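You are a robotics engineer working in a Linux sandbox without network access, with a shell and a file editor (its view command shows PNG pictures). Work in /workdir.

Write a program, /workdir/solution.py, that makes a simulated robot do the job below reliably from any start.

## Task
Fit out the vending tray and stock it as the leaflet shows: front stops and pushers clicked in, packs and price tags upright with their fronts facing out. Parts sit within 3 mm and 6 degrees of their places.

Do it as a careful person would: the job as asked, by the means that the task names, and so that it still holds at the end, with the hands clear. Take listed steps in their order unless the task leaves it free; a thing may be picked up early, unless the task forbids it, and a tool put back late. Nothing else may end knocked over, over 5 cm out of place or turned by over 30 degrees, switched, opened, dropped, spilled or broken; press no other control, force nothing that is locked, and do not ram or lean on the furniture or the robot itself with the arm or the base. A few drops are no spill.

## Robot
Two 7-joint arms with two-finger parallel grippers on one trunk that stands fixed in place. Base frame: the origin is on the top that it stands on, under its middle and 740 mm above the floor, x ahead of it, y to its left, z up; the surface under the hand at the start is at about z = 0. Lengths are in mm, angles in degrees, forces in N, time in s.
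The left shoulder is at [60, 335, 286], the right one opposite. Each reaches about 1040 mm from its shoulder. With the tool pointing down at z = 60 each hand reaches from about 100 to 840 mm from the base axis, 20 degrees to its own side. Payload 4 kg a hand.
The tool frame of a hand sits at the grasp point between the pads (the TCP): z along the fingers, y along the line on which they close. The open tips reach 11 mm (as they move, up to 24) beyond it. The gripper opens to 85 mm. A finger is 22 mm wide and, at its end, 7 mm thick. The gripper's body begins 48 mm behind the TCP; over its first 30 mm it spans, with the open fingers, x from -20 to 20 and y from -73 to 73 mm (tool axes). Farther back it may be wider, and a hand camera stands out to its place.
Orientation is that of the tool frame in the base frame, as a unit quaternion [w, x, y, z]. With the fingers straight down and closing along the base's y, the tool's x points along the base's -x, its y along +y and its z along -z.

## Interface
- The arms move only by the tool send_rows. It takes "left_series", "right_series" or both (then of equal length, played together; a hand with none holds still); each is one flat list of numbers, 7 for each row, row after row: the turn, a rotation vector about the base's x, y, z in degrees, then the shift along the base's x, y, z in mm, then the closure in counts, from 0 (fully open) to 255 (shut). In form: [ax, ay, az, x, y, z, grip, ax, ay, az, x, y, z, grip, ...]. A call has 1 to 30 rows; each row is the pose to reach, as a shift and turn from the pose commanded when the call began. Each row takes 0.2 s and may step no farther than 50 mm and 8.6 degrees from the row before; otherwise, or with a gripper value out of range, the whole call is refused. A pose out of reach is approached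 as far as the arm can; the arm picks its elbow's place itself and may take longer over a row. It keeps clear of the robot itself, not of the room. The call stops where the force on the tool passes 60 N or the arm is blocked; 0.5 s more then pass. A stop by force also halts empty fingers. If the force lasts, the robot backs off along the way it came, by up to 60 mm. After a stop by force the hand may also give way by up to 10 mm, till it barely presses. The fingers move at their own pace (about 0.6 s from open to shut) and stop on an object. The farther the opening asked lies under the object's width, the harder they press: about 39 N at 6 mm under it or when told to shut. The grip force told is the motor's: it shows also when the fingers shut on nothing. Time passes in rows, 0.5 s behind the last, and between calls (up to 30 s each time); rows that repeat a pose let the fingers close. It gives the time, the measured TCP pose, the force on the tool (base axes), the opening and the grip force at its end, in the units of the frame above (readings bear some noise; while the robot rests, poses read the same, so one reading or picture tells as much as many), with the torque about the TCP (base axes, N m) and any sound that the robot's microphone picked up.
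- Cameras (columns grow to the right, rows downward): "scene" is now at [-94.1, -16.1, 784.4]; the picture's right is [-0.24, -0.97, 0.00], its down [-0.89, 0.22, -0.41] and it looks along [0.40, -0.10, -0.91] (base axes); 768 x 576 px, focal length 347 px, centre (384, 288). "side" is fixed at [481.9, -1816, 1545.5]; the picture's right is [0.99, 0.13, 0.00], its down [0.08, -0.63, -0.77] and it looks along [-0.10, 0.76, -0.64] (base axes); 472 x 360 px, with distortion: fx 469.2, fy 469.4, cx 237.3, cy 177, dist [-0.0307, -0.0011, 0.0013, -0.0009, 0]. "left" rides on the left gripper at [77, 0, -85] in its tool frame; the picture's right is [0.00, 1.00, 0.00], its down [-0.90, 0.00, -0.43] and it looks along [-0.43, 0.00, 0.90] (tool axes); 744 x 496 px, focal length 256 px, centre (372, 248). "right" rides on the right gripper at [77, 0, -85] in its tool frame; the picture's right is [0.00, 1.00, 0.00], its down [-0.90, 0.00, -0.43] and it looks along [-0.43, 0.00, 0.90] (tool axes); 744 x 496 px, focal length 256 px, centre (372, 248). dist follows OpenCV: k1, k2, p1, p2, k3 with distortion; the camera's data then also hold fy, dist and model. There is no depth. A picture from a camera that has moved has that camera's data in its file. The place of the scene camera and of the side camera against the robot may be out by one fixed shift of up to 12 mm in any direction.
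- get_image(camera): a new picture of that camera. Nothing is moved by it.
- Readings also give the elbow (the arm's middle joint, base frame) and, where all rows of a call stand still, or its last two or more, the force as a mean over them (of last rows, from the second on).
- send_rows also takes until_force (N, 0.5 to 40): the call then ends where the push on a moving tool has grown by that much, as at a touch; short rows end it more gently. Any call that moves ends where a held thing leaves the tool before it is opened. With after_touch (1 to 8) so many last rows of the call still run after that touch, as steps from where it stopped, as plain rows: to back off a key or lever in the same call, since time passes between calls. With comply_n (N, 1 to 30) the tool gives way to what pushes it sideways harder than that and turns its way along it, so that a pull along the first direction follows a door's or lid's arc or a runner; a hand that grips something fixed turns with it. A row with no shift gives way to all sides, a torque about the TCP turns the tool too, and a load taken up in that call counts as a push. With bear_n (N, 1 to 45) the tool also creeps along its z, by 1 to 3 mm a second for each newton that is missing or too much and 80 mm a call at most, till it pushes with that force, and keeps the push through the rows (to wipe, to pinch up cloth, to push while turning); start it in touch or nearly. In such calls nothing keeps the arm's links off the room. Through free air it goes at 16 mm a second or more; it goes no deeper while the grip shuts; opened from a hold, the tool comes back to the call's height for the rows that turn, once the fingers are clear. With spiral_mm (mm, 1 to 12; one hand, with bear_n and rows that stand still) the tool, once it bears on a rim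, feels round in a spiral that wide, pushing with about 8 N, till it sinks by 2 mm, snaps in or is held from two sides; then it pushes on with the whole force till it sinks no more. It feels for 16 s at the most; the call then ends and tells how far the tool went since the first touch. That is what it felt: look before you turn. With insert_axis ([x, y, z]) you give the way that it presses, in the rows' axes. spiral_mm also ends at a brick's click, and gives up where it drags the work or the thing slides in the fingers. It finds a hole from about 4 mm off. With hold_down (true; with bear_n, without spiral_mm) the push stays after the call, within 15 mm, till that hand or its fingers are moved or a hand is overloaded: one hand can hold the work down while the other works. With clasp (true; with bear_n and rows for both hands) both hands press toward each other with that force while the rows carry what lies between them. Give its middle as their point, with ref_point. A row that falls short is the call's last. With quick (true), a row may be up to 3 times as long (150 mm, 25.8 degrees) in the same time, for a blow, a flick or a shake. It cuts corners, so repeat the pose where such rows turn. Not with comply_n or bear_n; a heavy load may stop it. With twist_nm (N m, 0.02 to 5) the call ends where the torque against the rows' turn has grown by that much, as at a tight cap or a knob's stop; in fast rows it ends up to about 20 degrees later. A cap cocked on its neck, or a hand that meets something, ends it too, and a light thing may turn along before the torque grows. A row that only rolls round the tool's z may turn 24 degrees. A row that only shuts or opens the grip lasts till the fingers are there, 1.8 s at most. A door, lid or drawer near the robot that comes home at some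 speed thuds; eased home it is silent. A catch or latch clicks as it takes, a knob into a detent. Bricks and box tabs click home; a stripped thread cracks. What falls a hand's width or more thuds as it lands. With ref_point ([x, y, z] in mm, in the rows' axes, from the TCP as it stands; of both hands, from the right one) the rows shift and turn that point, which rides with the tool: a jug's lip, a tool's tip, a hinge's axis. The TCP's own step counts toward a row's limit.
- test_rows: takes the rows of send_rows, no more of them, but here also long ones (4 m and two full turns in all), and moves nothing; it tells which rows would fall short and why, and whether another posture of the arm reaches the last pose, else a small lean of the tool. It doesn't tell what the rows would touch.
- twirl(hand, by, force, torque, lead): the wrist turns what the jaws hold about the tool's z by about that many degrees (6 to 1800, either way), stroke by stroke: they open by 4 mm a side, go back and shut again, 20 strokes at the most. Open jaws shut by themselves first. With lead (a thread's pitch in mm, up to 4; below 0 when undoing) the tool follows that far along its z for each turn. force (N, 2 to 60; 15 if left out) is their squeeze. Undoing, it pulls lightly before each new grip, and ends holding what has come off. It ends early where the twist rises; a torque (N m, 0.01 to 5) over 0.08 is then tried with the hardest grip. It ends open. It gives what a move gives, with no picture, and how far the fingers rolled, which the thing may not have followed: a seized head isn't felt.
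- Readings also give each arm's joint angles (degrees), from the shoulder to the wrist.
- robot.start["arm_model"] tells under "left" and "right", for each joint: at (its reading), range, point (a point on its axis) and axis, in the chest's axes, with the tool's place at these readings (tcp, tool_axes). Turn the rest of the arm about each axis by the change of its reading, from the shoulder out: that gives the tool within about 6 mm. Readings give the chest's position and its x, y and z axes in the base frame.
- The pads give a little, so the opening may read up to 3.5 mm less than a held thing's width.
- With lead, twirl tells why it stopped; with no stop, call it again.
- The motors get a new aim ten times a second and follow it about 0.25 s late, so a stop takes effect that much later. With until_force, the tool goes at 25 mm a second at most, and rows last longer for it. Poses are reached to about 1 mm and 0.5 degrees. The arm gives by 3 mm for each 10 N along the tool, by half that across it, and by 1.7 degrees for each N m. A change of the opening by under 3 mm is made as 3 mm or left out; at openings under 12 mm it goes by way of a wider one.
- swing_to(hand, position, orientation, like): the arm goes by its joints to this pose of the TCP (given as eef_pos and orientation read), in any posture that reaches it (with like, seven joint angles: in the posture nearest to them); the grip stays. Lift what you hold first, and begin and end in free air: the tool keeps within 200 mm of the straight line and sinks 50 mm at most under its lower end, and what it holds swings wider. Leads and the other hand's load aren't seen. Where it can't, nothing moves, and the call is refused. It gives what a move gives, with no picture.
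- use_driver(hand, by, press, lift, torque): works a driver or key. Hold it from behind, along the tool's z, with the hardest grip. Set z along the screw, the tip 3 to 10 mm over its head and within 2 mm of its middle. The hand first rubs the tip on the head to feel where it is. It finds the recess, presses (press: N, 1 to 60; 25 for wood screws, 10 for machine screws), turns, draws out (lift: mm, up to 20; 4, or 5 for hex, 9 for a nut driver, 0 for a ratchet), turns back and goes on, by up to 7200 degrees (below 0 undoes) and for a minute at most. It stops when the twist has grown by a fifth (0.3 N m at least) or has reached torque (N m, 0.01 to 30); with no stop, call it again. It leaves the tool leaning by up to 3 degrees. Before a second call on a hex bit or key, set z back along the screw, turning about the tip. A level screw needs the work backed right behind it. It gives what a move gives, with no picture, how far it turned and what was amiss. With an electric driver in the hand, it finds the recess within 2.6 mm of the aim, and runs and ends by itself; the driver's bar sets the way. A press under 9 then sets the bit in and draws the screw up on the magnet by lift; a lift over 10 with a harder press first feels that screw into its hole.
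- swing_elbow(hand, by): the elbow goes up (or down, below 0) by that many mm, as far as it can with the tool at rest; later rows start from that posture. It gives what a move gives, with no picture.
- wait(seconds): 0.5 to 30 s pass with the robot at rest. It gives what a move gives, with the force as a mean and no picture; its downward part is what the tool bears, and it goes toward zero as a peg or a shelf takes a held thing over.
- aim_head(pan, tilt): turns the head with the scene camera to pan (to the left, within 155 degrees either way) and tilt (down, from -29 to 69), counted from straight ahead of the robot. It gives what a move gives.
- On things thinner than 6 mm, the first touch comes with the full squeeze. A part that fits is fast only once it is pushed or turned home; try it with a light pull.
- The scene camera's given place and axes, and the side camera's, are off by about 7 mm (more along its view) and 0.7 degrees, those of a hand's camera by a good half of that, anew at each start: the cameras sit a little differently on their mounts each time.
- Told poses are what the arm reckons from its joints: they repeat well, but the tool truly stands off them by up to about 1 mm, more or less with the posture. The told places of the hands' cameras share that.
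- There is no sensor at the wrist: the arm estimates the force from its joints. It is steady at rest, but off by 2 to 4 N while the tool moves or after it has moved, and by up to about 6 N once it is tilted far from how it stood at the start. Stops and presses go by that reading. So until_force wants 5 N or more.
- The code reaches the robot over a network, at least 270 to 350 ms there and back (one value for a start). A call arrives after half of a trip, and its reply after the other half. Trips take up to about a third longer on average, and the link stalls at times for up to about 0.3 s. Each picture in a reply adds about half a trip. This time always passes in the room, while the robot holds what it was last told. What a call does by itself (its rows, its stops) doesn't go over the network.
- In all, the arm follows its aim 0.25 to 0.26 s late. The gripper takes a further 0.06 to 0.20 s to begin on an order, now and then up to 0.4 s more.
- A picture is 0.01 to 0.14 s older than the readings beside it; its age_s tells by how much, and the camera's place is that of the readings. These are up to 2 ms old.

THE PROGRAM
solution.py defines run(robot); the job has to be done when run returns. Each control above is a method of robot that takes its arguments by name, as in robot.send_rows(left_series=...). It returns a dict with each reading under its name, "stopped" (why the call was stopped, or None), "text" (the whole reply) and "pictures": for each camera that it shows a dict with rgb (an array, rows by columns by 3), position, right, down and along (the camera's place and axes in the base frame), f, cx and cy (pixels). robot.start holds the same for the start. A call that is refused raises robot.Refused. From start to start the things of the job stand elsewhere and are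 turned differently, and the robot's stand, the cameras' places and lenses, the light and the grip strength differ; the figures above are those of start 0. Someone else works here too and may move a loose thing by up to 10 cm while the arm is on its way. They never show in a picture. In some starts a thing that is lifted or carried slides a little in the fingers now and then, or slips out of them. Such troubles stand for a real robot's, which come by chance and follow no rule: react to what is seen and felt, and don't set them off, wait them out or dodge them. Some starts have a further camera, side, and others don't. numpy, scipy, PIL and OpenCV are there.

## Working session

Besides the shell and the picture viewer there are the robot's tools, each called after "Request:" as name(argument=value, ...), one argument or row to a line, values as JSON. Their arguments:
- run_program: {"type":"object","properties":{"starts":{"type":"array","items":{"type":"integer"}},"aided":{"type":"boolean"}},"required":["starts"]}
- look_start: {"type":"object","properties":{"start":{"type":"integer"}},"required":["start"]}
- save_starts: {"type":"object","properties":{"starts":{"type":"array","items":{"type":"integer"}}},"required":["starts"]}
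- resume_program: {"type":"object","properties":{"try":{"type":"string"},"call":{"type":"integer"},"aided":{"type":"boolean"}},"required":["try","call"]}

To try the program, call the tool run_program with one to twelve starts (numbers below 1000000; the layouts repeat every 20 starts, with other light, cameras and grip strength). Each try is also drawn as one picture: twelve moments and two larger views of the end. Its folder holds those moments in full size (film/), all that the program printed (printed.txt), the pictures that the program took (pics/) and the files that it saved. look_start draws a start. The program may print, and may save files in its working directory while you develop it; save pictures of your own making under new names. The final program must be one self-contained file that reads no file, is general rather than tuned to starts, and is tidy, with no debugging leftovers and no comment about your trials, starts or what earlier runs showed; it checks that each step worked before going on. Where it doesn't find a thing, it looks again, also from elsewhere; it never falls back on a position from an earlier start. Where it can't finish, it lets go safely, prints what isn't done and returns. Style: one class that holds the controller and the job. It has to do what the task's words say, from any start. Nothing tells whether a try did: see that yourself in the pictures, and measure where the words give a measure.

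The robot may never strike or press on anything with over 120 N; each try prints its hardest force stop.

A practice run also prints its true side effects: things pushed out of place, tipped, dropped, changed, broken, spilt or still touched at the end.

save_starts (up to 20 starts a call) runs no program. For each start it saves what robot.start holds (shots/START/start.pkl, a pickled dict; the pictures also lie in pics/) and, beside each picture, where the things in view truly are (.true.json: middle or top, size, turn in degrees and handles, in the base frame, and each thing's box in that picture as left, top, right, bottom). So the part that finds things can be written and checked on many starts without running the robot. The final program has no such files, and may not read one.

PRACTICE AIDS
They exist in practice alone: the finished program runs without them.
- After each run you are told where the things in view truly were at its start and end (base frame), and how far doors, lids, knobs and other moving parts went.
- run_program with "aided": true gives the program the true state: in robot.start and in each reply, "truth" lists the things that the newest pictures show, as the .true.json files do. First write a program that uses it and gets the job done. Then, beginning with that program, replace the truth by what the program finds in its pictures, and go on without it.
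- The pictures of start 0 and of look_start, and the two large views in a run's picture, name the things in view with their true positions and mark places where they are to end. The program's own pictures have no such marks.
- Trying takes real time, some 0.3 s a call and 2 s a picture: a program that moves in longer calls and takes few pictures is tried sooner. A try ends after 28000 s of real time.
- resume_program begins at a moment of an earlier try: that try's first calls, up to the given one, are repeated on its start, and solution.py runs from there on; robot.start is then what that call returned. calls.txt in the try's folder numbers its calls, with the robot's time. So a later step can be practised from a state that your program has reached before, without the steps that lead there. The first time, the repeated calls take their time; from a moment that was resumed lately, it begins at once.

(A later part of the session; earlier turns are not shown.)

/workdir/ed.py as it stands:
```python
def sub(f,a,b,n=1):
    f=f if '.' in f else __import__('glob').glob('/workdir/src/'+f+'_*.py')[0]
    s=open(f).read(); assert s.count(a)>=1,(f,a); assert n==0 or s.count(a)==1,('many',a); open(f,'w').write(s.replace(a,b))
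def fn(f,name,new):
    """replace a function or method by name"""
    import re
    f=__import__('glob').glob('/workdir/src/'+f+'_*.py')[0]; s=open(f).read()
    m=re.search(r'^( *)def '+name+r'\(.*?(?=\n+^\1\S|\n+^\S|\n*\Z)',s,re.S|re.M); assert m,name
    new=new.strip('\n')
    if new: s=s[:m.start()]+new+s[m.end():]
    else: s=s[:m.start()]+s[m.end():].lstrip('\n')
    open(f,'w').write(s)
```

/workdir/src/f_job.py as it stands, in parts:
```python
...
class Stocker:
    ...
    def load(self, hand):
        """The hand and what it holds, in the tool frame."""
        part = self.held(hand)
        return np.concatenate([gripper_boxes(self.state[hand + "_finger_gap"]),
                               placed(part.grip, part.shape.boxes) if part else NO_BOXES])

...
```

```bash
cd /workdir; sed -n '553,600p' runs/013_start32/log.txt | sed 's/  */ /g' | cut -c1-170
```

```text
 750.2 == fill ['purple small pack at x -49, y 70'] call 309
 750.2 plan left inf [ 105.2 -247.4 72. ] lean 90 open 64 cpu 1.3
 750.2 plan left 0.6 [ 121.9 -234.9 74.7] lean 0 open 39 cpu 0.8
 750.2 - move_aside
 750.2 plan left 0.6 [ 121.9 -234.9 74.7] lean 0 open 39 cpu 0.9
 761.4 l 30 [ 133.1 -208.8 202.5] e [-0.5 -0.3 -0.2][0.2 0.2 0.1] F [ 1. 0.3 -0.6] g 39.5 0.1
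 763.8 l 7 [ 122.3 -234.4 144.8] e [ 0.4 0.5 -0.2][0.2 0.1 0.1] F [ 2. -0.8 -1. ] g 39.5 0.1
 763.8 look 64 left call 312 [ 83 43 0 73 0 64 -151]
 763.8 note purple small pack [ 116. -250.7 37. ] t0 m0.87 sh1.00 L0 true-est [-1. -0.3 -0. ] yaw 0 tilt 0
 763.8 note teal small pack [ 339.8 -226.8 37. ] t0 m0.69 sh1.00 L7 true-est [-0.8 -0.2 0. ] yaw 3 tilt 0
 763.8 plan left -0.6 [ 122.9 -234. 74.7] lean 0 open 39 cpu 0.9
 766.7 l 1 [ 123.6 -234.3 129.7] e [ 0.7 -0.3 0. ][ 0. 0.2 -0.1] F [ 2. -0.2 -0.8] g 39.5 0.1
 766.7 look 65 left call 314 [ 83 44 0 74 0 62 -151]
 766.7 note purple small pack [ 116. -250.7 37. ] t0 m0.84 sh1.00 L0 true-est [-1. -0.3 0. ] yaw 0 tilt 0
 766.7 note teal small pack [ 339.7 -226.7 36.2] t2 m0.70 sh1.00 L15 true-est [-0.7 -0.3 0.8] yaw 2 tilt 0
 766.7 - view_of
 769.1 l 3 [ 134.1 -219.5 164.1] e [ 0.3 0.5 -0.9][-0. 0.3 0.1] F [ 1.8 0.2 -0.3] g 84.3 0.0
 769.1 look 66 left call 316 [ 81 40 -2 75 1 65 -143]
 769.1 note purple small pack [ 116. -250.8 37. ] t0 m0.83 sh1.00 L0 true-est [-1. -0.2 0. ] yaw 1 tilt 0
 769.1 note teal small pack [ 339.4 -226.8 36.8] t2 m0.67 sh1.00 L11 true-est [-0.4 -0.2 0.2] yaw 2 tilt 0
 769.1 - view_of
 771.1 l 1 [ 134.3 -219.5 165.1] e [0.5 0.6 0.1][-0. 0.3 0.3] F [1.3 0.4 0. ] g 84.3 0.0
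 771.1 look 67 left call 318 [ 81 40 -2 75 1 65 -143]
 771.1 note purple small pack [ 115.8 -250.6 37. ] t0 m0.85 sh1.00 L0 true-est [-0.8 -0.4 0. ] yaw 0 tilt 0
 771.1 note teal small pack [ 339.8 -227.6 37.1] t4 m0.67 sh1.00 L11 true-est [-0.8 0.6 -0.1] yaw -0 tilt 0
 771.1 - view_of
 773.1 l 1 [ 133.6 -219.7 164.9] e [ 0.1 0.2 -0.1][ 0. -0.3 -0.3] F [ 1. 0.6 -0.8] g 84.3 0.0
 773.1 look 68 left call 320 [ 81 40 -2 75 2 65 -143]
 773.1 note purple small pack [ 116. -250.7 37. ] t0 m0.86 sh1.00 L0 true-est [-1. -0.3 0. ] yaw 1 tilt 0
 773.1 note teal small pack [ 339.9 -227.3 37. ] t4 m0.68 sh1.00 L10 true-est [-0.9 0.3 -0. ] yaw 0 tilt 0
 773.1 plan left -0.6 [ 122.9 -234.1 74.7] lean 0 open 39 cpu 0.8
 776.5 l 1 [ 122.9 -234.2 145.6] e [-0. -0.1 0.6][-0.1 -0.1 -0.3] F [ 1. -0.1 -0.8] g 39.2 0.0
 776.5 look 69 left call 322 [ 84 43 0 74 0 64 -151]
 776.5 note purple small pack [ 116.2 -250.8 37. ] t0 m0.86 sh1.00 L0 true-est [-1.2 -0.2 -0. ] yaw 0 tilt 0
 776.5 note teal small pack [ 339.7 -226.9 37. ] t0 m0.69 sh1.00 L8 true-est [-0.7 -0.1 0. ] yaw 3 tilt 0
 776.5 plan left -0.6 [ 123. -234.2 74.7] lean 0 open 39 cpu 0.8
 779.4 l 1 [ 123. -234. 130.] e [-0. 0.2 0.3][-0.1 -0.1 -0. ] F [ 0.6 -1. -1.3] g 39.2 0.0
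 779.4 look 70 left call 324 [ 84 44 0 75 0 61 -151]
 779.4 note purple small pack [ 116.1 -250.6 37. ] t0 m0.84 sh1.00 L0 true-est [-1.1 -0.4 0. ] yaw 0 tilt 0
 779.4 note teal small pack [ 339.5 -226.5 36.3] t2 m0.69 sh1.00 L13 true-est [-0.5 -0.5 0.7] yaw 2 tilt 0
 779.4 - view_of
 782.3 l 3 [ 133.4 -220. 164.6] e [-0.4 -0.1 -0.4][-0.1 -0.1 0.3] F [ 0.4 -0.2 -0.2] g 85.1 0.0
 782.3 look 71 left call 326 [ 81 40 -3 75 2 65 -144]
 782.3 note purple small pack [ 116. -250.7 37. ] t0 m0.87 sh1.00 L0 true-est [-1. -0.3 0. ] yaw 1 tilt 0
 782.3 note teal small pack [ 339. -226.6 37. ] t0 m0.67 sh1.00 L8 true-est [-0. -0.4 0. ] yaw 2 tilt 0
 782.3 - view_of
 784.2 l 1 [ 133.4 -219.9 165.4] e [-0.3 0.1 0.4][-0.1 -0.1 0.3] F [-0.4 -0.5 -1.4] g 85.1 0.0
 784.2 look 72 left call 328 [ 81 40 -3 75 2 65 -144]
```

```bash
cd /workdir; grep -h "out of reach" runs/013_start*/log.txt | sed 's/  */ /g; s/ e \[.*approached as far as the arm can://' | cut -c1-220 | awk '{k=$4 $5 $6; if(k!=p)print; p=k}' ; grep -l test_rows *.py runs/*/calls.txt | head; grep -c "!!" runs/013_start*/log.txt
```

```text
 328.0 r 10 [284.6 290.2 303.9] row 5 (row 5: joint 4, 6 at its end (1 is at the shoulder); short by 21.0 mm and 1.0 degrees)
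 352.4 r 10 [275.7 295.8 302.4] row 5 (row 5: joint 4 at its end (1 is at the shoulder); short by 11.0 mm and 1.0 degrees)
 380.4 r 10 [279.3 294.2 303.1] row 5 (row 5: joint 4 at its end (1 is at the shoulder); short by 21.0 mm and 2.0 degrees)
 403.7 r 8 [279.3 294.3 299.6] row 3 (row 3: joint 4 at its end (1 is at the shoulder); short by 21.0 mm and 0.0 degrees)
1082.2 l 30 [ 319.2 -461.5 280.7] row 5 (row 5: joint 4 at its end (1 is at the shoulder); short by 25.0 mm and 0.0 degrees)
 614.0 r 11 [231.2 309.3 303. ] row 6 (row 6: joint 4 at its end (1 is at the shoulder); short by 11.0 mm and 1.0 degrees)
 639.1 r 10 [240.5 304.5 303.3] row 5 (row 5: joint 4, 6 at its end (1 is at the shoulder); short by 21.0 mm and 1.0 degrees)
 669.0 r 11 [240.6 305.4 303. ] row 6 (row 6: joint 4 at its end (1 is at the shoulder); short by 21.0 mm and 1.0 degrees)
 695.4 r 11 [240.2 304.7 302.8] row 6 (row 6: joint 4, 6 at its end (1 is at the shoulder); short by 21.0 mm and 1.0 degrees)
 312.4 r 30 [474.6 184.9 302.3] row 30 (row 30: joint 4 at its end (1 is at the shoulder); short by 11.0 mm and 1.0 degrees)
 806.0 l 15 [ 177.9 -328.4 144.1] row 15 (row 15: the arm would meet the other arm; short by 11.0 mm and 4.0 degrees)
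 810.5 l 23 15 [ 177.1 -328.3 145.3] row 1 (row 1: the arm would meet the other arm; short by 5.0 mm and 0.0 degrees)
 815.2 l 16 [ 177.3 -328.3 145.1] row 1 (row 1: the arm would meet the other arm; short by 38.0 mm and 0.0 degrees)
 819.7 l 23 15 [ 177.3 -328.3 145.1] row 1 (row 1: the arm would meet the other arm; short by 6.0 mm and 0.0 degrees)
 820.9 l 30 [ 177.3 -328.2 145.1] row 1 (row 1: the arm would meet the other arm; short by 38.0 mm and 0.0 degrees)
 825.6 l 23 15 [ 177.3 -328.3 145.1] row 1 (row 1: the arm would meet the other arm; short by 6.0 mm and 0.0 degrees)
 826.8 l 30 [ 177.3 -328.2 145.1] row 1 (row 1: the arm would meet the other arm; short by 38.0 mm and 0.0 degrees)
 831.2 l 23 15 [ 177.3 -328.2 145.2] row 1 (row 1: the arm would meet the other arm; short by 6.0 mm and 0.0 degrees)
 832.3 l 30 [ 177.3 -328.3 145.1] row 1 (row 1: the arm would meet the other arm; short by 38.0 mm and 0.0 degrees)
 836.9 l 23 15 [ 177.3 -328.3 145.1] row 1 (row 1: the arm would meet the other arm; short by 6.0 mm and 0.0 degrees)
 838.1 l 30 [ 177.3 -328.2 145.1] row 1 (row 1: the arm would meet the other arm; short by 38.0 mm and 0.0 degrees)
 842.5 l 23 15 [ 177.3 -328.3 145.1] row 1 (row 1: the arm would meet the other arm; short by 6.0 mm and 0.0 degrees)
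 843.7 l 30 [ 177.3 -328.3 145.1] row 1 (row 1: the arm would meet the other arm; short by 38.0 mm and 0.0 degrees)
 844.7 l 23 15 [ 177.3 -328.3 145.1] row 1 (row 1: the arm would meet the other arm; short by 6.0 mm and 0.0 degrees)
 845.9 l 30 [ 177.3 -328.3 145.1] row 1 (row 1: the arm would meet the other arm; short by 38.0 mm and 0.0 degrees)
 846.9 l 23 15 [ 177.3 -328.2 145.1] row 1 (row 1: the arm would meet the other arm; short by 6.0 mm and 0.0 degrees)
 848.0 l 30 [ 177.3 -328.3 145.1] row 1 (row 1: the arm would meet the other arm; short by 38.0 mm and 0.0 degrees)
 849.1 l 23 15 [ 177.3 -328.2 145.1] row 1 (row 1: the arm would meet the other arm; short by 6.0 mm and 0.0 degrees)
 850.2 l 30 [ 177.3 -328.3 145.1] row 1 (row 1: the arm would meet the other arm; short by 38.0 mm and 0.0 degrees)
 851.2 l 23 15 [ 177.3 -328.2 145.1] row 1 (row 1: the arm would meet the other arm; short by 6.0 mm and 0.0 degrees)
 852.4 l 30 [ 177.3 -328.3 145.1] row 1 (row 1: the arm would meet the other arm; short by 38.0 mm and 0.0 degrees)
 270.3 r 12 [381.7 313.1 305.6] row 3 (row 3: joint 4 at its end (1 is at the shoulder); short by 11.0 mm and 1.0 degrees)
e3.py
runs/004_start4/calls.txt
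runs/013_start2/log.txt:2
runs/013_start20/log.txt:5
runs/013_start23/log.txt:4
runs/013_start25/log.txt:0
runs/013_start26/log.txt:7
runs/013_start28/log.txt:9
runs/013_start30/log.txt:14
runs/013_start32/log.txt:8
runs/013_start33/log.txt:4
runs/013_start34/log.txt:0
runs/013_start37/log.txt:6
runs/013_start4/log.txt:5
```

```bash
cd /workdir; for s in 20 2 23 4 25 26 33 34 37; do echo "## $s"; grep -n "!!" runs/013_start$s/log.txt | sed 's/  */ /g' | cut -c1-120; done
```

```text
## 20
229: 328.0 !! pick the right hand fell short of its pose
242: 352.4 !! pick the right hand fell short of its pose
255: 380.4 !! pick the right hand fell short of its pose
268: 403.7 !! pick the right hand fell short of its pose
739:1082.2 !! pick the left hand fell short of its pose
## 2
608: 762.5 !! send the small pack left the hand
645: 806.1 !! send the small pack left the hand
## 23
232: 284.2 !! send the front stop left the hand
457: 653.6 !! seat the pusher does not go into its place
519: 731.4 !! send the pusher left the hand
765:1037.4 !! seat the small pack does not go into its place
## 4
217: 270.3 !! pick the right hand fell short of its pose
443: 634.4 !! send the pusher left the hand
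475: 686.5 !! send the pusher left the hand
801:1116.1 !! seat the large pack is off by 4.1 mm and 0.3 degrees
816:1135.5 !! send the large pack left the hand
## 25
## 26
131: 177.5 !! send the divider left the hand
166: 208.6 !! send the divider left the hand
485: 614.0 !! pick the right hand fell short of its pose
496: 639.1 !! pick the right hand fell short of its pose
507: 669.0 !! pick the right hand fell short of its pose
518: 695.4 !! pick the right hand fell short of its pose
778:1033.9 !! send the small pack left the hand
## 33
269: 341.1 !! send the front stop left the hand
422: 544.0 !! send the pusher left the hand
453: 574.0 !! pick the fingers closed to 6.0 mm on a pusher 4 mm wide
574: 764.9 !! thumb_in the pusher does not click in
## 34
## 37
371: 504.2 !! seat the front stop does not go into its place
491: 639.9 !! pick no clear way for the left hand
498: 644.8 !! pick no clear way for the left hand
680: 858.7 !! put_down no clear way for the left hand
712: 907.1 !! send the small pack left the hand
780: 988.0 !! seat the small pack is off by 2.5 mm and 0.4 degrees
```

```bash
cd /workdir; grep -n -B3 -A6 test_rows e3.py | head -50; grep -n -i -E "fall short|reach|row " runs/004_start4/printed.txt | cut -c1-400 | head -20
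```

```text
19-            (80,0,0,-15,150),(80,0,0,10,150),(80,40,90,0,150),(0,0,0,0,130),(0,0,90,20,150),(-85,100,45,20,150),(113,0,0,0,140),(113,0,90,0,150)]):
20-        view('right', f't{i}', c+[dx,dy,0], yaw, tilt, d)
21-    print(s.r['text'])
22:    r=robot.test_rows(right_series=[0,0,0,500,0,0,0, 0,0,0,900,0,0,0]); print(r)
23-    s.swing('right',[400,-60,250],rx(60)@DOWN)
24-    for i,(yaw,g) in enumerate([(0,0),(0,255),(0,128),(90,128),(-90,128)]):
25-        if i==0: s.swing('left',[400,230,190],rx(-70)@rz(90)@DOWN)
26-        s.move('right',[400,0,200],rz(yaw)@DOWN,g=g,hold=5)
27-        s.snap('left',f'g{i}'); s.snap('right',f'gr{i}'); s.snap('scene',f'gs{i}')
28-        print(s.r['right_finger_gap'])
42:{'stopped': None, 'text': 'right hand would fall short: row 1, 2 (row 1: joint 4 at its end (1 is at the shoulder); short by 291.0 mm and 0.0 degrees; no clear posture reaches the last pose from here)', 'right hand would fall short': 'row 1, 2 (row 1: joint 4 at its end (1 is at the shoulder); short by 291.0 mm and 0.0 degrees; no clear posture reaches the last pose from here)', 'pictures': {}}
```

```bash
cd /workdir; sed -n '484,500p;672,682p' runs/013_start37/log.txt | sed 's/  */ /g' | cut -c1-170;  sed -n '358,372p;762,780p' runs/013_start37/log.txt | sed 's/  */ /g' | cut -c1-170
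```

```text
 637.0 l 1 [280.1 -0.6 70.7] e [0.4 0.1 0.1][0. 0. 0.] F [-0.4 0.6 0.3] g 3.9 32.6
 638.5 l 2 [279.3 -0.4 70.4] e [-0.4 0.3 -0.2][0. 0. 0.] F [-0.3 -0.1 0.1] g 12.0 0.0
 639.9 l 3 [279.2 0.1 115.8] e [-0.1 0.5 0.4][ 0.1 -0.1 0. ] F [-1.2 0.9 -0.5] g 12.0 0.1
 639.9 OK orange pusher at x 6, y 0
 639.9 == fill ['orange pusher at x 6, y -70'] call 271
 639.9 plan left 2.1 [ 235. -413.9 61.5] lean 15 open 18 cpu 0.6
 639.9 plan right 1.1 [ 245.1 -428.6 61.2] lean 15 open 18 cpu 0.6
 639.9 !! pick no clear way for the left hand
 639.9 == fill ['orange pusher at x 6, y -70'] call 271
 639.9 - free_hands
 644.8 l 11 14 [278.9 0.2 165.7] e [-0.3 0.1 -0.1][ 0. -0. 0.] F [-1.1 0.5 0.6] g 17.9 0.0
 644.8 - search
 644.8 plan left 2.3 [ 235. -413.9 61.5] lean 15 open 18 cpu 0.6
 644.8 plan right 1.1 [ 245.1 -428.6 61.2] lean 15 open 18 cpu 0.6
 644.8 !! pick no clear way for the left hand
 644.8 == fill ['orange pusher at x 6, y -70'] call 272
 644.8 - free_hands
 849.7 note purple small pack [ 141.7 -266.2 37. ] t0 m0.88 sh1.00 L0 true-est [ 0.3 0.2 -0. ] yaw -0 tilt 0
 849.7 note teal small pack [ 234.1 -212.3 37. ] t0 m0.91 sh1.00 L0 true-est [-0.1 0.3 -0. ] yaw 1 tilt 0
 849.7 plan left -0.8 [ 157.2 -257.2 74.7] lean 0 open 39 cpu 0.6
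 852.1 l 1 [ 156.8 -257. 126.2] e [-0.4 0.2 0.5][ 0.1 -0.3 0.3] F [-0.3 0.4 0.4] g 39.6 0.0
 855.5 l 13 9 [ 157.2 -257.1 75. ] e [-0. 0.1 0.3][ 0.1 -0.3 0.3] F [0.3 0.5 1. ] g 39.6 0.0
 857.0 l 2 [ 157.3 -257.2 75.1] e [ 0.1 -0. 0.4][ 0.1 0.1 -0.2] F [0. 0.6 1.1] g 24.8 18.1
 858.7 l 4 [ 157. -256.9 120.3] e [-0.3 0.3 0.2][ 0. 0. -0.] F [-0.6 0. -1. ] g 24.8 18.2
 858.7 - put_down
 858.7 !! put_down no clear way for the left hand
 858.7 == fill ['purple small pack at x -49, y 70'] call 370
 858.7 - free_hands
 483.3 l 7 8 [219. -70.2 70.5] e [ 0.1 -0. -0.4][-0.1 0.2 -0.1] F [-0.1 1.1 -0.2] g 2.8 31.7
 486.6 l 16 7 STOP row 12 (left hand): the force on the tool changed by as much as [218.7 -70.2 58.2] e [-0.2 -0. 10.3][-0.2 0.2 -0.1] F [-0.3 1.5 2.1] g 2.8 31.7
 488.7 l 6 [218.6 -70.1 58. ] e [ 0.9 -0.8 3.3][-0.3 -0.3 0. ] F [1.1 1.4 6.9] g 2.8 31.7
 490.7 l 6 [219.2 -70.2 57.9] e [-1.4 -0.7 3.2][-0.1 0.1 0.1] F [-2.9 1.8 6.9] g 2.8 31.7
 492.8 l 6 [217.9 -70.4 57.8] e [1.6 0.7 3.1][ 0. -0.3 0.4] F [1.6 3.3 7.2] g 2.8 31.9
 494.8 l 6 [219.4 -71.1 57.6] e [-2.2 -0.4 2.9][0.1 0.2 0.1] F [-4.6 3.3 7.7] g 2.8 31.4
 496.8 l 6 [218.5 -69.6 57.8] e [ 1.6 -2.2 3.1][-0.3 -0.3 0.4] F [0.8 0.1 5.7] g 2.8 32.0
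 498.9 l 6 [218.4 -71.2 57.7] e [1.5 2.2 3. ][ 0.3 -0.2 0.3] F [0.9 5.4 9. ] g 2.8 32.1
 500.9 l 6 [219.7 -70.9 57.4] e [-2.9 0. 2.7][0.1 0.2 0.1] F [-4.6 3.1 8.4] g 2.8 32.1
 503.0 l 6 [219.2 -69.6 57.9] e [ 0.5 -3.7 3.2][-0.6 -0.1 0.3] F [-0.7 -3.3 4.8] g 2.8 32.1
 504.2 l 2 [219. -70.1 58.1] e [ 0.3 0.1 -0.1][ 0. -0.2 0.3] F [-0.5 -0.5 0.3] g 2.8 31.7
 504.2 STIR False [-0.2 -0. 5.3] -> [0.1 0.1 5.2] 18s
 504.2 LOW [0.1 0.1 5.2]
 504.2 !! seat the front stop does not go into its place
 504.2 == fill ['blue front stop at x -72, y -70'] call 203
 969.9 r 25 [234.1 68.4 166.2] e [-0.7 -0.5 -0.8][-0.1 -0.3 0.3] F [ 0.6 0.2 -1.6] g 50.8 17.8
 969.9 look 79 right call 412 [ 86 27 28 102 -15 55 -52] HELD true-est [-1.2 -0.3 -0.2] yaw -0 tilt 3
 969.9 tray [-0.1 0. 0. ][0. 0. 0.1] 
 971.5 r 1 [234.4 69.1 165.2] e [-0.2 0.3 0.2][ 0. -0.3 0.2] F [ 0.1 0.6 -1.6] g 50.8 17.8
 972.7 r 1 8 [234.6 69.2 162.4] e [ 0. 0.4 -0.6][ 0. -0.3 0.2] F [ 0.8 0.9 -1.8] g 50.8 17.7
 976.8 r 28 7 STOP row 16 (right hand): the force on the tool changed by as much as [234.9 69.5 123.9] e [ 0.3 0.7 43.9][-0. 0.2 0.2] F [ 1.1 1.7 -2.5] g 50.8 17.4
 978.8 r 6 [233.8 69.9 120.7] e [-0.1 -0.5 0.3][ 0. -0.3 -0.3] F [ 0.9 2.1 -2.7] g 50.8 17.9
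 979.9 r 1 [232.9 68.6 121.5] e [-0.9 -1.3 0.8][ 0. -0.3 -0.3] F [ 1.9 2.2 -3.1] g 50.8 17.5
 979.9 STIR True [ 0.3 0.7 38.9] -> [-1.7 -0.2 36.5] 3s
 983.5 r 14 7 STOP row 14 (right hand): the force on the tool changed by as much as [232.9 69.1 87.3] e [-0.9 -0.8 7.3][ 0. -0.3 -0.3] F [ 1.3 1.4 -1.6] g 50.8 17.2
 983.5 LOW [-1.7 0.3 2.3]
 985.1 r 2 [232.9 69.2 87.2] e [ 0. 0.1 -0.1][0. 0. 0.] F [ 1.6 1.6 -1.7] g 58.0 0.0
 986.7 r 3 [233.4 69.6 132.1] e [ 0.5 0.4 -0.1][ 0.1 -0. 0. ] F [ 0.9 0.8 -2.4] g 58.0 0.1
 988.0 r 2 [233.4 24.1 151.6] e [ 0.2 -0.5 -0.4][-0. -0.1 -0. ] F [ 0.9 1.6 -2.5] g 58.0 0.0
 988.0 look 80 right call 422 [ 84 24 27 111 -14 48 -50]
 988.0 tray [-0.1 0.3 0. ][ 0. 0. -0.] 
 988.0 FIT purple small pack m0.71 sh0.70 L1 [-2. -1.6 0. ] 0.4 true-est [-2.4 -2.1 0. ] yaw -0 tilt 0
 988.0 note purple small pack [233.1 67.2 49. ] t0 m0.71 sh0.71 L0 true-est [-0.1 -0.2 -0. ] yaw 1 tilt 0
 988.0 !! seat the small pack is off by 2.5 mm and 0.4 degrees
```

```bash
cd /workdir; cat > ps.py <<'E'
import sys,glob,re
run=int(sys.argv[1]); pat=sys.argv[2]
for f in sorted(glob.glob(f'runs/{run:03d}_start*/log.txt')):
    held=low=stir=''; 
    for l in open(f):
        l=re.sub(' +',' ',l).replace('[ ','[').strip()
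        if 'HELD' in l: held=l.split('HELD')[1].replace('true-est',''); hand=l.split()[3][0]; stir=''; fresh=True
        if ' STIR' in l: stir+='S'
        if ' LOW' in l: low=l.split('LOW')[1]
        if ' FIT' in l and pat in l and held:
            print(f.split('_start')[1][:2],hand,held,'|',stir,low,'|',l.split('FIT')[1].replace(' small pack','').replace('true-est','T')); held=''
E
python3 ps.py 13 pack
```

```text
2/ l   [-0.1 -0.2 0.1] yaw -0 tilt 0 |   [-0.1 0.3 -0.1] |  purple m0.75 sh0.85 L3 [-0.3 0.6 0. ] 0.1 T [-0.5 1.1 0. ] yaw 0 tilt 0
2/ l   [-1.6 0.7 -0.6] yaw 0 tilt 0 |   [-0.4 -0.2 0.8] |  purple m0.74 sh0.69 L0 [-1.1 0.1 0. ] 0.2 T [-1. 0.1 0. ] yaw 0 tilt 0
2/ r   [0.3 0. -0.2] yaw -0 tilt 0 |   [0.2 0.3 -0.4] |  teal m0.76 sh1.00 L3 [-0. 0.9 -0. ] 0.2 T [0.8 1.3 0. ] yaw 0 tilt 0
2/ r   [0.7 -0.2 0.2] yaw 0 tilt 0 |   [-0.3 0.3 -0.4] |  teal m0.72 sh0.91 L5 [-0.9 0.5 -0. ] 0.1 T [0.3 0.2 0. ] yaw 0 tilt 0
2/ r   [-0.2 0.1 0.9] yaw 0 tilt 0 |   [0.7 -0.1 -0.1] |  red large pack m0.78 sh0.94 L4 [0.5 0.2 0. ] 0.2 T [0.4 -0.1 0.5] yaw 0 tilt 0
20 l   [-0.4 0.4 -0.1] yaw 0 tilt 0 |   [-0.3 0.7 -0.2] |  purple m0.76 sh0.74 L2 [0.2 -0. 0. ] 0.1 T [-0.6 0.7 0. ] yaw -0 tilt 0
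20 r   [0.3 -0.2 -0.9] yaw -0 tilt 0 |   [-0.5 -0.3 0.1] |  purple m0.76 sh0.65 L0 [0.3 -0.5 0. ] 0.1 T [-0.2 -0.8 0. ] yaw -0 tilt 0
20 r   [-0.2 0.2 0.7] yaw 0 tilt 0 |   [-0.2 0.1 -0.4] |  teal m0.75 sh0.85 L2 [-0.7 0.3 0. ] 0.4 T [-1. 0.2 0. ] yaw -0 tilt 0
20 r   [1.5 -0.8 -1.2] yaw -0 tilt 0 |   [0.5 -0. -0.4] |  teal m0.69 sh0.95 L3 [1.2 0.3 -0. ] 0.2 T [1.6 0.5 0. ] yaw -0 tilt 0
20 r   [-0.4 0.4 0.3] yaw -0 tilt 0 |   [0. -0.4 -0.7] |  red large pack m0.74 sh0.94 L3 [0.3 -0.6 0. ] 0.2 T [-0.2 -0.6 0.5] yaw -0 tilt 0
23 l   [-0.6 -0. -0.4] yaw 0 tilt 0 |   [0.4 -0.4 -0.5] |  purple m0.74 sh0.82 L2 [0.4 -0.6 -0. ] 0.1 T [0.4 0.3 0. ] yaw -0 tilt 0
23 r   [0.2 -0.7 -0.6] yaw -0 tilt 0 |   [0.3 -0.1 0.3] |  purple m0.70 sh0.91 L4 [-0.1 -0.8 0. ] 0.1 T [0.9 0.3 0. ] yaw -0 tilt 0
23 r   [-0.4 -0.4 0.4] yaw -0 tilt 0 |   [-0.1 0.3 0.1] |  teal m0.70 sh0.75 L2 [0.2 1. 0. ] 0.2 T [0.3 0.5 0. ] yaw -0 tilt 0
23 r   [-0.8 -0.1 0.1] yaw -0 tilt 0 |   [-0.2 0.1 -0.1] |  teal m0.71 sh0.54 L1 [-0.3 0.4 0. ] 0.1 T [-1.7 -0.6 0. ] yaw -0 tilt 0
23 r   [0. -0.7 -0. ] yaw -0 tilt 0 |   [-0.3 -0.4 0.1] |  red large pack m0.79 sh0.94 L5 [0.2 0.2 0. ] 0.1 T [0.1 -0.3 0.5] yaw -0 tilt 0
25 l   [-0.2 0.3 0.3] yaw -0 tilt 0 |   [0. -0.4 0.1] |  purple m0.69 sh1.00 L5 [-0.3 0. -0. ] 0.1 T [-0.6 0.3 0. ] yaw -0 tilt 0
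25 l   [-0.2 0.7 0.4] yaw -0 tilt 0 |   [-0.3 -0. -0.4] |  purple m0.74 sh0.93 L4 [0. 0.3 -0. ] 0.2 T [0. 0.5 0. ] yaw -0 tilt 0
25 l   [-0.2 0.3 -0.3] yaw -0 tilt 0 |   [0.4 -0.4 -0.1] |  teal m0.75 sh0.99 L3 [1.1 0.5 0. ] 0.1 T [0.9 0.4 0. ] yaw -0 tilt 0
25 r   [-0.3 -0.2 0.3] yaw -0 tilt 0 |   [0.2 -0.1 -0.5] |  teal m0.76 sh0.61 L1 [1.4 0.1 -0. ] 0.4 T [-0.2 -0.1 0. ] yaw -0 tilt 0
25 r   [-0.7 -1. 0.6] yaw -0 tilt 0 |   [0.2 -0.4 -0.2] |  red large pack m0.76 sh0.94 L4 [0.9 0.1 0. ] 0.1 T [-0.7 0.1 0.5] yaw -0 tilt 0
26 l   [0.5 -0.3 0.5] yaw 0 tilt 1 |   [0.3 -0.1 0. ] |  purple m0.73 sh1.00 L4 [0.9 -0.2 0. ] 0.1 T [0.3 0. 0. ] yaw -0 tilt 0
26 l   [-0.3 -0. -0.3] yaw -0 tilt 0 |   [-0.1 -0.1 0. ] |  purple m0.73 sh0.92 L3 [-0.2 -0.4 0. ] 0.2 T [-0.3 -0.9 0. ] yaw -0 tilt 0
26 r   [-0.2 -0.1 0.2] yaw -0 tilt 0 |   [0.1 0.3 -0.4] |  teal m0.69 sh0.73 L2 [1.4 1.1 -0. ] 0.2 T [0.5 0.9 0. ] yaw -0 tilt 0
26 r   [-1. -0. 0.7] yaw -0 tilt 0 |   [0.3 0.4 -0.5] |  teal m0.74 sh0.48 L1 [0.8 0.6 -0. ] 0.1 T [-1. 0.9 0. ] yaw -0 tilt 0
26 r   [-1.9 -0.6 0.3] yaw 0 tilt 0 |   [0.4 -0.5 -0.3] |  red large pack m0.80 sh0.94 L5 [0.3 -1. -0. ] 0.3 T [-0.8 -0.4 0.5] yaw -0 tilt 0
32 l   [0.4 0.3 0.2] yaw -1 tilt 0 |   [0.1 -0.4 0.7] |  purple m0.73 sh0.99 L5 [0.4 -1. -0. ] 0.2 T [0.8 -0.6 0. ] yaw 0 tilt 0
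33 l   [-0.5 -0.4 -0.2] yaw -0 tilt 0 |   [-0.1 -0. -0.1] |  purple m0.68 sh1.00 L5 [-0.1 0.1 -0. ] 0.2 T [-1.1 0. 0. ] yaw 0 tilt 0
33 r   [-1.8 0.2 0. ] yaw -0 tilt 0 |   [-0.7 -0.1 -0.2] |  purple m0.69 sh0.55 L0 [-0.6 -0.1 0. ] 0.1 T [-2.8 0.6 0. ] yaw 0 tilt 0
33 r   [-0.1 0.7 -0. ] yaw 0 tilt 0 |   [0.3 0.5 -0.2] |  teal m0.72 sh1.00 L3 [-0.9 0.7 -0. ] 0.2 T [-1.2 1. 0. ] yaw -0 tilt 0
33 r   [-1.4 1.3 1.1] yaw 0 tilt 0 |   [-0.4 -0.4 -0.7] |  teal m0.72 sh0.54 L1 [0.4 0.3 0. ] 0.1 T [-1.6 0.7 0. ] yaw 0 tilt 0
33 r   [-1.4 0.5 0.3] yaw 0 tilt 0 |   [-0.1 -0.4 -0.2] |  red large pack m0.74 sh0.95 L4 [0.2 -0.1 0. ] 0.1 T [-1.1 0.2 0.5] yaw 0 tilt 0
34 l   [0.1 0.2 0.4] yaw 0 tilt 0 |   [0.1 0.6 -0. ] |  purple m0.77 sh0.84 L3 [-0.3 0. 0. ] 0.1 T [-0.3 1.4 0. ] yaw 0 tilt 0
34 l   [0.4 0.5 -0.4] yaw 0 tilt 0 |   [0.3 -0.3 0.2] |  purple m0.76 sh0.92 L5 [0.4 -0.7 0. ] 0.1 T [0.2 0.7 0. ] yaw 0 tilt 0
34 l   [-0.2 0.8 -0.1] yaw -1 tilt 0 |   [0.5 0.6 0.1] |  teal m0.77 sh0.85 L4 [-1. 0.7 0. ] 0.1 T [-0.8 1.4 0. ] yaw 0 tilt 0
34 r   [0.1 -1.5 -0.3] yaw 0 tilt 0 |   [0.3 0.2 -0.6] |  teal m0.76 sh0.52 L1 [0.4 0.4 0. ] 0.2 T [0.4 -0.4 0. ] yaw 0 tilt 0
34 r   [0.4 -1. 0.1] yaw 0 tilt 0 |   [0.3 -0.3 -0.5] |  red large pack m0.77 sh0.98 L5 [0.1 -0.3 0. ] 0.5 T [1.4 -1.3 0.5] yaw 0 tilt 0
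37 l   [-0.6 -0.2 -0.1] yaw 0 tilt 0 |   [0.6 0.4 -0. ] |  purple m0.76 sh1.00 L5 [0.4 -0.1 0. ] 0.2 T [0.8 1.1 0. ] yaw -0 tilt 0
37 r   [-1.2 -0.3 -0.2] yaw -0 tilt 3 | S  [-1.7 0.3 2.3] |  purple m0.71 sh0.70 L1 [-2. -1.6 0. ] 0.4 T [-2.4 -2.1 0. ] yaw -0 tilt 0
37 r   [-0.8 -0.5 -0.5] yaw -0 tilt 0 |   [-0.4 -0.1 -0. ] |  purple m0.74 sh0.66 L1 [-0.5 -0.3 0. ] 0.3 T [-1.6 -0.1 0. ] yaw -0 tilt 0
37 r   [0.4 0.4 0.2] yaw 0 tilt 0 |   [0. 1.2 -0.7] |  teal m0.75 sh0.84 L2 [0.1 0.4 0. ] 0.0 T [-0.2 -0.2 0. ] yaw -0 tilt 0
37 l   [-0.1 0.4 -0.1] yaw -0 tilt 0 |   [0.6 0.2 -0.3] |  teal m0.78 sh0.64 L1 [0.4 0.1 0. ] 0.5 T [-0.2 -0.3 0. ] yaw -0 tilt 0
37 r   [0.3 -0. 0.3] yaw 0 tilt 0 |   [0.6 -0. 0.4] |  red large pack m0.79 sh0.96 L4 [0.1 -0.1 0. ] 0.1 T [1.1 0.7 0.5] yaw -0 tilt 0
4/ l   [1.5 0.2 -0.2] yaw -0 tilt 0 |   [0.3 0.3 0.2] |  purple m0.76 sh1.00 L5 [0.6 0.8 0. ] 0.1 T [1.2 0.5 0. ] yaw -0 tilt 0
4/ l   [0.8 0.3 0.3] yaw -0 tilt 0 |   [0.4 0.2 -0. ] |  purple m0.67 sh0.91 L4 [0.4 0.3 0. ] 0.1 T [0.7 -0.3 0. ] yaw -0 tilt 0
4/ l   [0.7 0.2 0.9] yaw -0 tilt 0 |   [0.4 0.1 -0.3] |  teal m0.75 sh0.99 L6 [0.3 0.8 0. ] 0.2 T [0.9 -0.5 0. ] yaw -0 tilt 0
4/ r   [1. 1. 0.4] yaw -0 tilt 0 |   [0.5 0.2 -0.6] |  teal m0.72 sh0.92 L5 [0.2 1.1 0. ] 0.2 T [2.3 1.6 0. ] yaw -0 tilt 0
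4/ r   [1.2 0.6 -5.8] yaw -0 tilt 0 | S  [1. 4.5 3.7] |  red large pack m0.80 sh0.98 L4 [-0.2 4.1 0. ] 0.3 T [1.8 5.6 0.5] yaw -0 tilt 0
4/ l   [0.9 0.7 -1. ] yaw -0 tilt 0 |   [-0.3 0.2 0.7] |  red large pack m0.82 sh0.95 L4 [0.7 -0.1 0. ] 0.2 T [-0. 0.3 0.5] yaw -0 tilt 0
```

```bash
cd /workdir; cat > te.py <<'E'
# true end errors against the tray as the dividers/stops/pushers/tags truly stand
import sys,glob,pickle,numpy as np
np.set_printoptions(precision=1,suppress=True,linewidth=200)
run=int(sys.argv[1])
for d in sorted(glob.glob(f'runs/{run:03d}_start*')):
    T={}
    fs=sorted(glob.glob(d+'/v*.pkl'))
    x=pickle.load(open(fs[-1],'rb')); tray=x['tray']; tr=x['truth']
    if len(sys.argv)>2: print(tr[:3])
    tg={'divider':[(-8.2,y) for y in(-100,-40,40,100)],'stop':[(-71.7,y) for y in(-70,0,70)],'pusher':[(5.7,y) for y in(-70,0,70)],'tag':[(-100.4,y) for y in(-70,0,70)],'battery':[(-21.9,70),(-49.4,70)],'cable':[(-21.9,-70),(-49.4,-70)],'charger':[(-35.6,0)]}
    out={}
    for t in tr:
        k=[k for k in tg if k in t['name']]
        if not k: continue
        p=(np.linalg.inv(tray)@np.r_[t['centre'],1])[:2]; e=min((p-q for q in tg[k[0]]),key=np.linalg.norm)
        out.setdefault(k[0],[]).append(e)
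    ref=np.mean(sum((out.get(k,[]) for k in('stop','pusher','tag')),[]),0)
    print(d[14:],ref,' '.join(k[:3]+''.join(str(e-ref) for e in out[k]) for k in('battery','cable','charger','divider') if k in out).replace('  ',' ').replace('[ ','['))
E
python3 te.py 13
```

```text
2 [-0.1 -0.3] bat[-0.5 1.3][-1.  0.2] cab[0.9 1.3][0.4 0.2] cha[0.4 0.2] div[0.3 0.3][-0.1 0.3][0.1 0.3][-0.3 0.3]
20 [-0.4  0.2] bat[0.3 -0.8][-0.2 0.2] cab[-0.7 0.2][1.8 0.2] cha[0.2 -0.8] div[0.2 -0.9][0.7 -0.9][0.5 0.1][1. 0.1]
23 [-0. -0.] bat[2.7 -0.3][1.2 -0.2] cab[0.1 0.7][-1.4 -0.2] cha[0.1 -0.3] div[0.1 -0.4][-0.7 -0.4][0.5 -0.4][0.9 -0.4]
25 [-1.  -0.1] bat[0.3 0.2][-0.2 0.1] cab[1.3 0.1][0.8 0.2] cha[0.3 0.2] div[0.2 0.1][-0.  0.1][-0.3 0.1][-0.5 0.1]
26 [-0.8 -0.1] bat[0.3 0.7][-0.2 -0.3] cab[-0.2 0.7][1.3 0.7] cha[-0. -0.3] div[0.6 -0.3][-0.4 -0.3][-0.4 -0.3][0.6 -0.3]
28 [ 96.3 158.4] bat[-179.9 -444.7][-95.9 -463.6] cab[-74.4 -300.5][-67.3 -395.5] cha[28.4 -421.3] div[-23.1 93.6][-96.6 -158.5][-96.4 -158.5][-97.3 -158.5]
30 [-0.6 -0.2] bat[-128.2 -147.8][-63.7 -359.9] cab[12. -134.1][121.9 -189.3] cha[152.4 -341.4] div[-0.1 -0.1][-0.2 -0.1][0.6 -0.1][0.5 -0.1]
32 [-0.9  0.1] bat[-70.5 -270.8][1.7 -0.7] cab[126. -106.5][-24.4 -203.7] cha[154.9 -376.5] div[0.9 0.4][0. 0.3][0.1 0.3][0.2 0.3]
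33 [-0.9  0. ] bat[-1.  0.2][-1.5 0.2] cab[-0.2 0.2][0.3 0.2] cha[-0.1 0.2] div[0.2 0.3][-0.6 -0.7][0.6 0.3][0.7 0.3]
34 [-0.1 -0.8] bat[0. -0.5][-0.5 0.6] cab[-0.9 0.6][0.6 0.5] cha[1.5 -0.5] div[0.7 -0.4][-0. -0.4][0.2 -0.4][0.5 -0.4]
37 [-0.4  0. ] bat[1. 0.6][-1.5 -0.3] cab[0.2 -0.3][-0.3 -0.4] cha[1.5 0.7] div[0.2 -0.4][0.1 -0.4][-0. -0.4][0.3 0.6]
4 [-0.2  0.5] bat[0.7 0.7][0.2 0.8] cab[0.2 0.7][1.7 0.8] cha[0.1 -0.2] div[1.1 -0.3][0.9 -0.3][0.6 -0.3][0.4 -0.3]
```

```bash
cd /workdir; for s in 20 2 23 4 25 26 33 34 37; do echo "# $s"; awk '/- inspect/{f=1} f' runs/013_start$s/log.txt | grep -E "FIT.*pack" | sed 's/  */ /g; s/\[ /[/g; s/true-est/T/; s/ small pack//; s/ large pack//; s/ yaw.*//' | cut -d' ' -f4- | tr '\n' '|' | sed 's/ 0\. \]/]/g; s/ -0\. \]/]/g'; echo; done
```

```text
# 20
m0.77 sh0.74 L2 [0.2 0.2] 0.2 T [-0.7 0.5]|m0.71 sh0.86 L1 [-0.7 -0.5] 0.1 T [-0.2 -0.4]|m0.69 sh0.75 L1 [-0. 0.1] 0.0 T [-1.1 0.5]|m0.67 sh0.91 L3 [0.7 0.2] 0.2 T [1.4 0.6]|m0.79 sh0.97 L11 [-0.4 -0.3] 0.2 T [-0.2 -0.4 0.5]|
# 2
m0.80 sh0.83 L2 [-1. 0.3] 0.1 T [-0.8 0.6]|m0.70 sh0.85 L2 [-0.9 -0.2] 0.1 T [-1.3 -0.5]|m0.79 sh0.80 L1 [-0.3 0.4] 0.2 T [0.6 0.6]|m0.76 sh0.88 L4 [-0.5 -0.2] 0.2 T [0.1 -0.5]|m0.83 sh0.96 L10 [-0.3 -0.1] 0.1 T [0.1 -0.4 0.5]|
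# 23
m0.79 sh0.73 L2 [1.5 -0.4] 0.4 T [2.7 -0.2]|m0.72 sh0.86 L2 [0.4 -0.8] 0.3 T [1.2 -0.]|m0.74 sh0.74 L0 [0.1 0.6] 0.1 T [0.1 0.8]|m0.72 sh0.87 L3 [-0.3 -0.] 0.1 T [-1.4 -0.1]|m0.79 sh0.96 L12 [-0. -0.2] 0.0 T [0.1 -0.1 0.5]|
# 4
m0.79 sh0.78 L2 [0.2 1.2] 0.2 T [0.8 1.4]|m0.72 sh0.87 L3 [-0.1 0.8] 0.1 T [0.3 1.5]|m0.75 sh0.78 L2 [0.5 0.8] 0.4 T [0.3 1.4]|m0.77 sh0.87 L4 [0.9 1.1] 0.1 T [1.8 1.5]|m0.81 sh0.96 L12 [0.2 0.5] 0.1 T [0.3 0.5 0.5]|
# 25
purple m0.76 sh0.79 L2 [0.1 -0.2] 0.0 T [-1.1 -0.1]|purple m0.72 sh0.87 L2 [-0.8 -0.1] 0.1 T [-0.6 -0.]|teal m0.73 sh0.79 L1 [1. -0. -0.] 0.2 T [0.4 -0.1]|teal m0.73 sh0.89 L2 [1. 0.4] 0.2 T [-0.1 -0.]|red m0.72 sh0.97 L11 [0.6 0.2] 0.1 T [-0.6 -0.1 0.5]|
# 26
m0.77 sh0.77 L2 [0.6 0.] 0.2 T [-0.6 0.6]|m0.71 sh0.86 L2 [-0.5 -0.2] 0.1 T [-1.1 -0.4]|m0.73 sh0.79 L1 [0.5 0.5] 0.2 T [0.5 0.6]|m0.75 sh0.88 L5 [0.5 0.2] 0.3 T [-1. 0.6]|m0.76 sh0.96 L11 [0. -0.5] 0.1 T [-0.8 -0.4 0.5]|
# 33
m0.77 sh0.79 L3 [0. 0.2] 0.2 T [-1.9 0.4]|m0.73 sh0.86 L2 [-0.8 -0.1] 0.1 T [-2.4 0.4]|m0.76 sh0.79 L0 [0.1 0.3] 0.2 T [-0.6 0.4]|m0.76 sh0.89 L5 [-0.1 -0.2] 0.1 T [-1.1 0.4]|m0.78 sh0.96 L11 [-0.3 -0.2] 0.1 T [-1. 0.4 0.5]|
# 34
purple m0.77 sh0.79 L2 [0.1 -0.1] 0.0 T [-0.3 -0.6]|purple m0.75 sh0.86 L2 [-0.2 -1.1] 0.1 T [0.2 -1.7]|teal m0.76 sh0.80 L1 [-0.6 0.2] 0.1 T [-0.7 -0.6]|teal m0.76 sh0.89 L4 [0.2 -0.2] 0.2 T [0.8 -0.7]|red m0.83 sh0.97 L11 [0.7 -0.7] 0.2 T [1.7 -1.6 0.5]|
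# 37
m0.78 sh0.79 L2 [0.3 0.1] 0.1 T [1.2 1.]|m0.72 sh0.87 L2 [-0.6 -0.4] 0.1 T [-1.3 0.]|m0.76 sh0.79 L1 [0.1 0.1] 0.2 T [0.1 -0.]|m0.75 sh0.89 L3 [0.4 0.1] 0.1 T [0.6 0.]|m0.79 sh0.97 L10 [0.9 0.2] 0.2 T [1.8 1. 0.5]|
```

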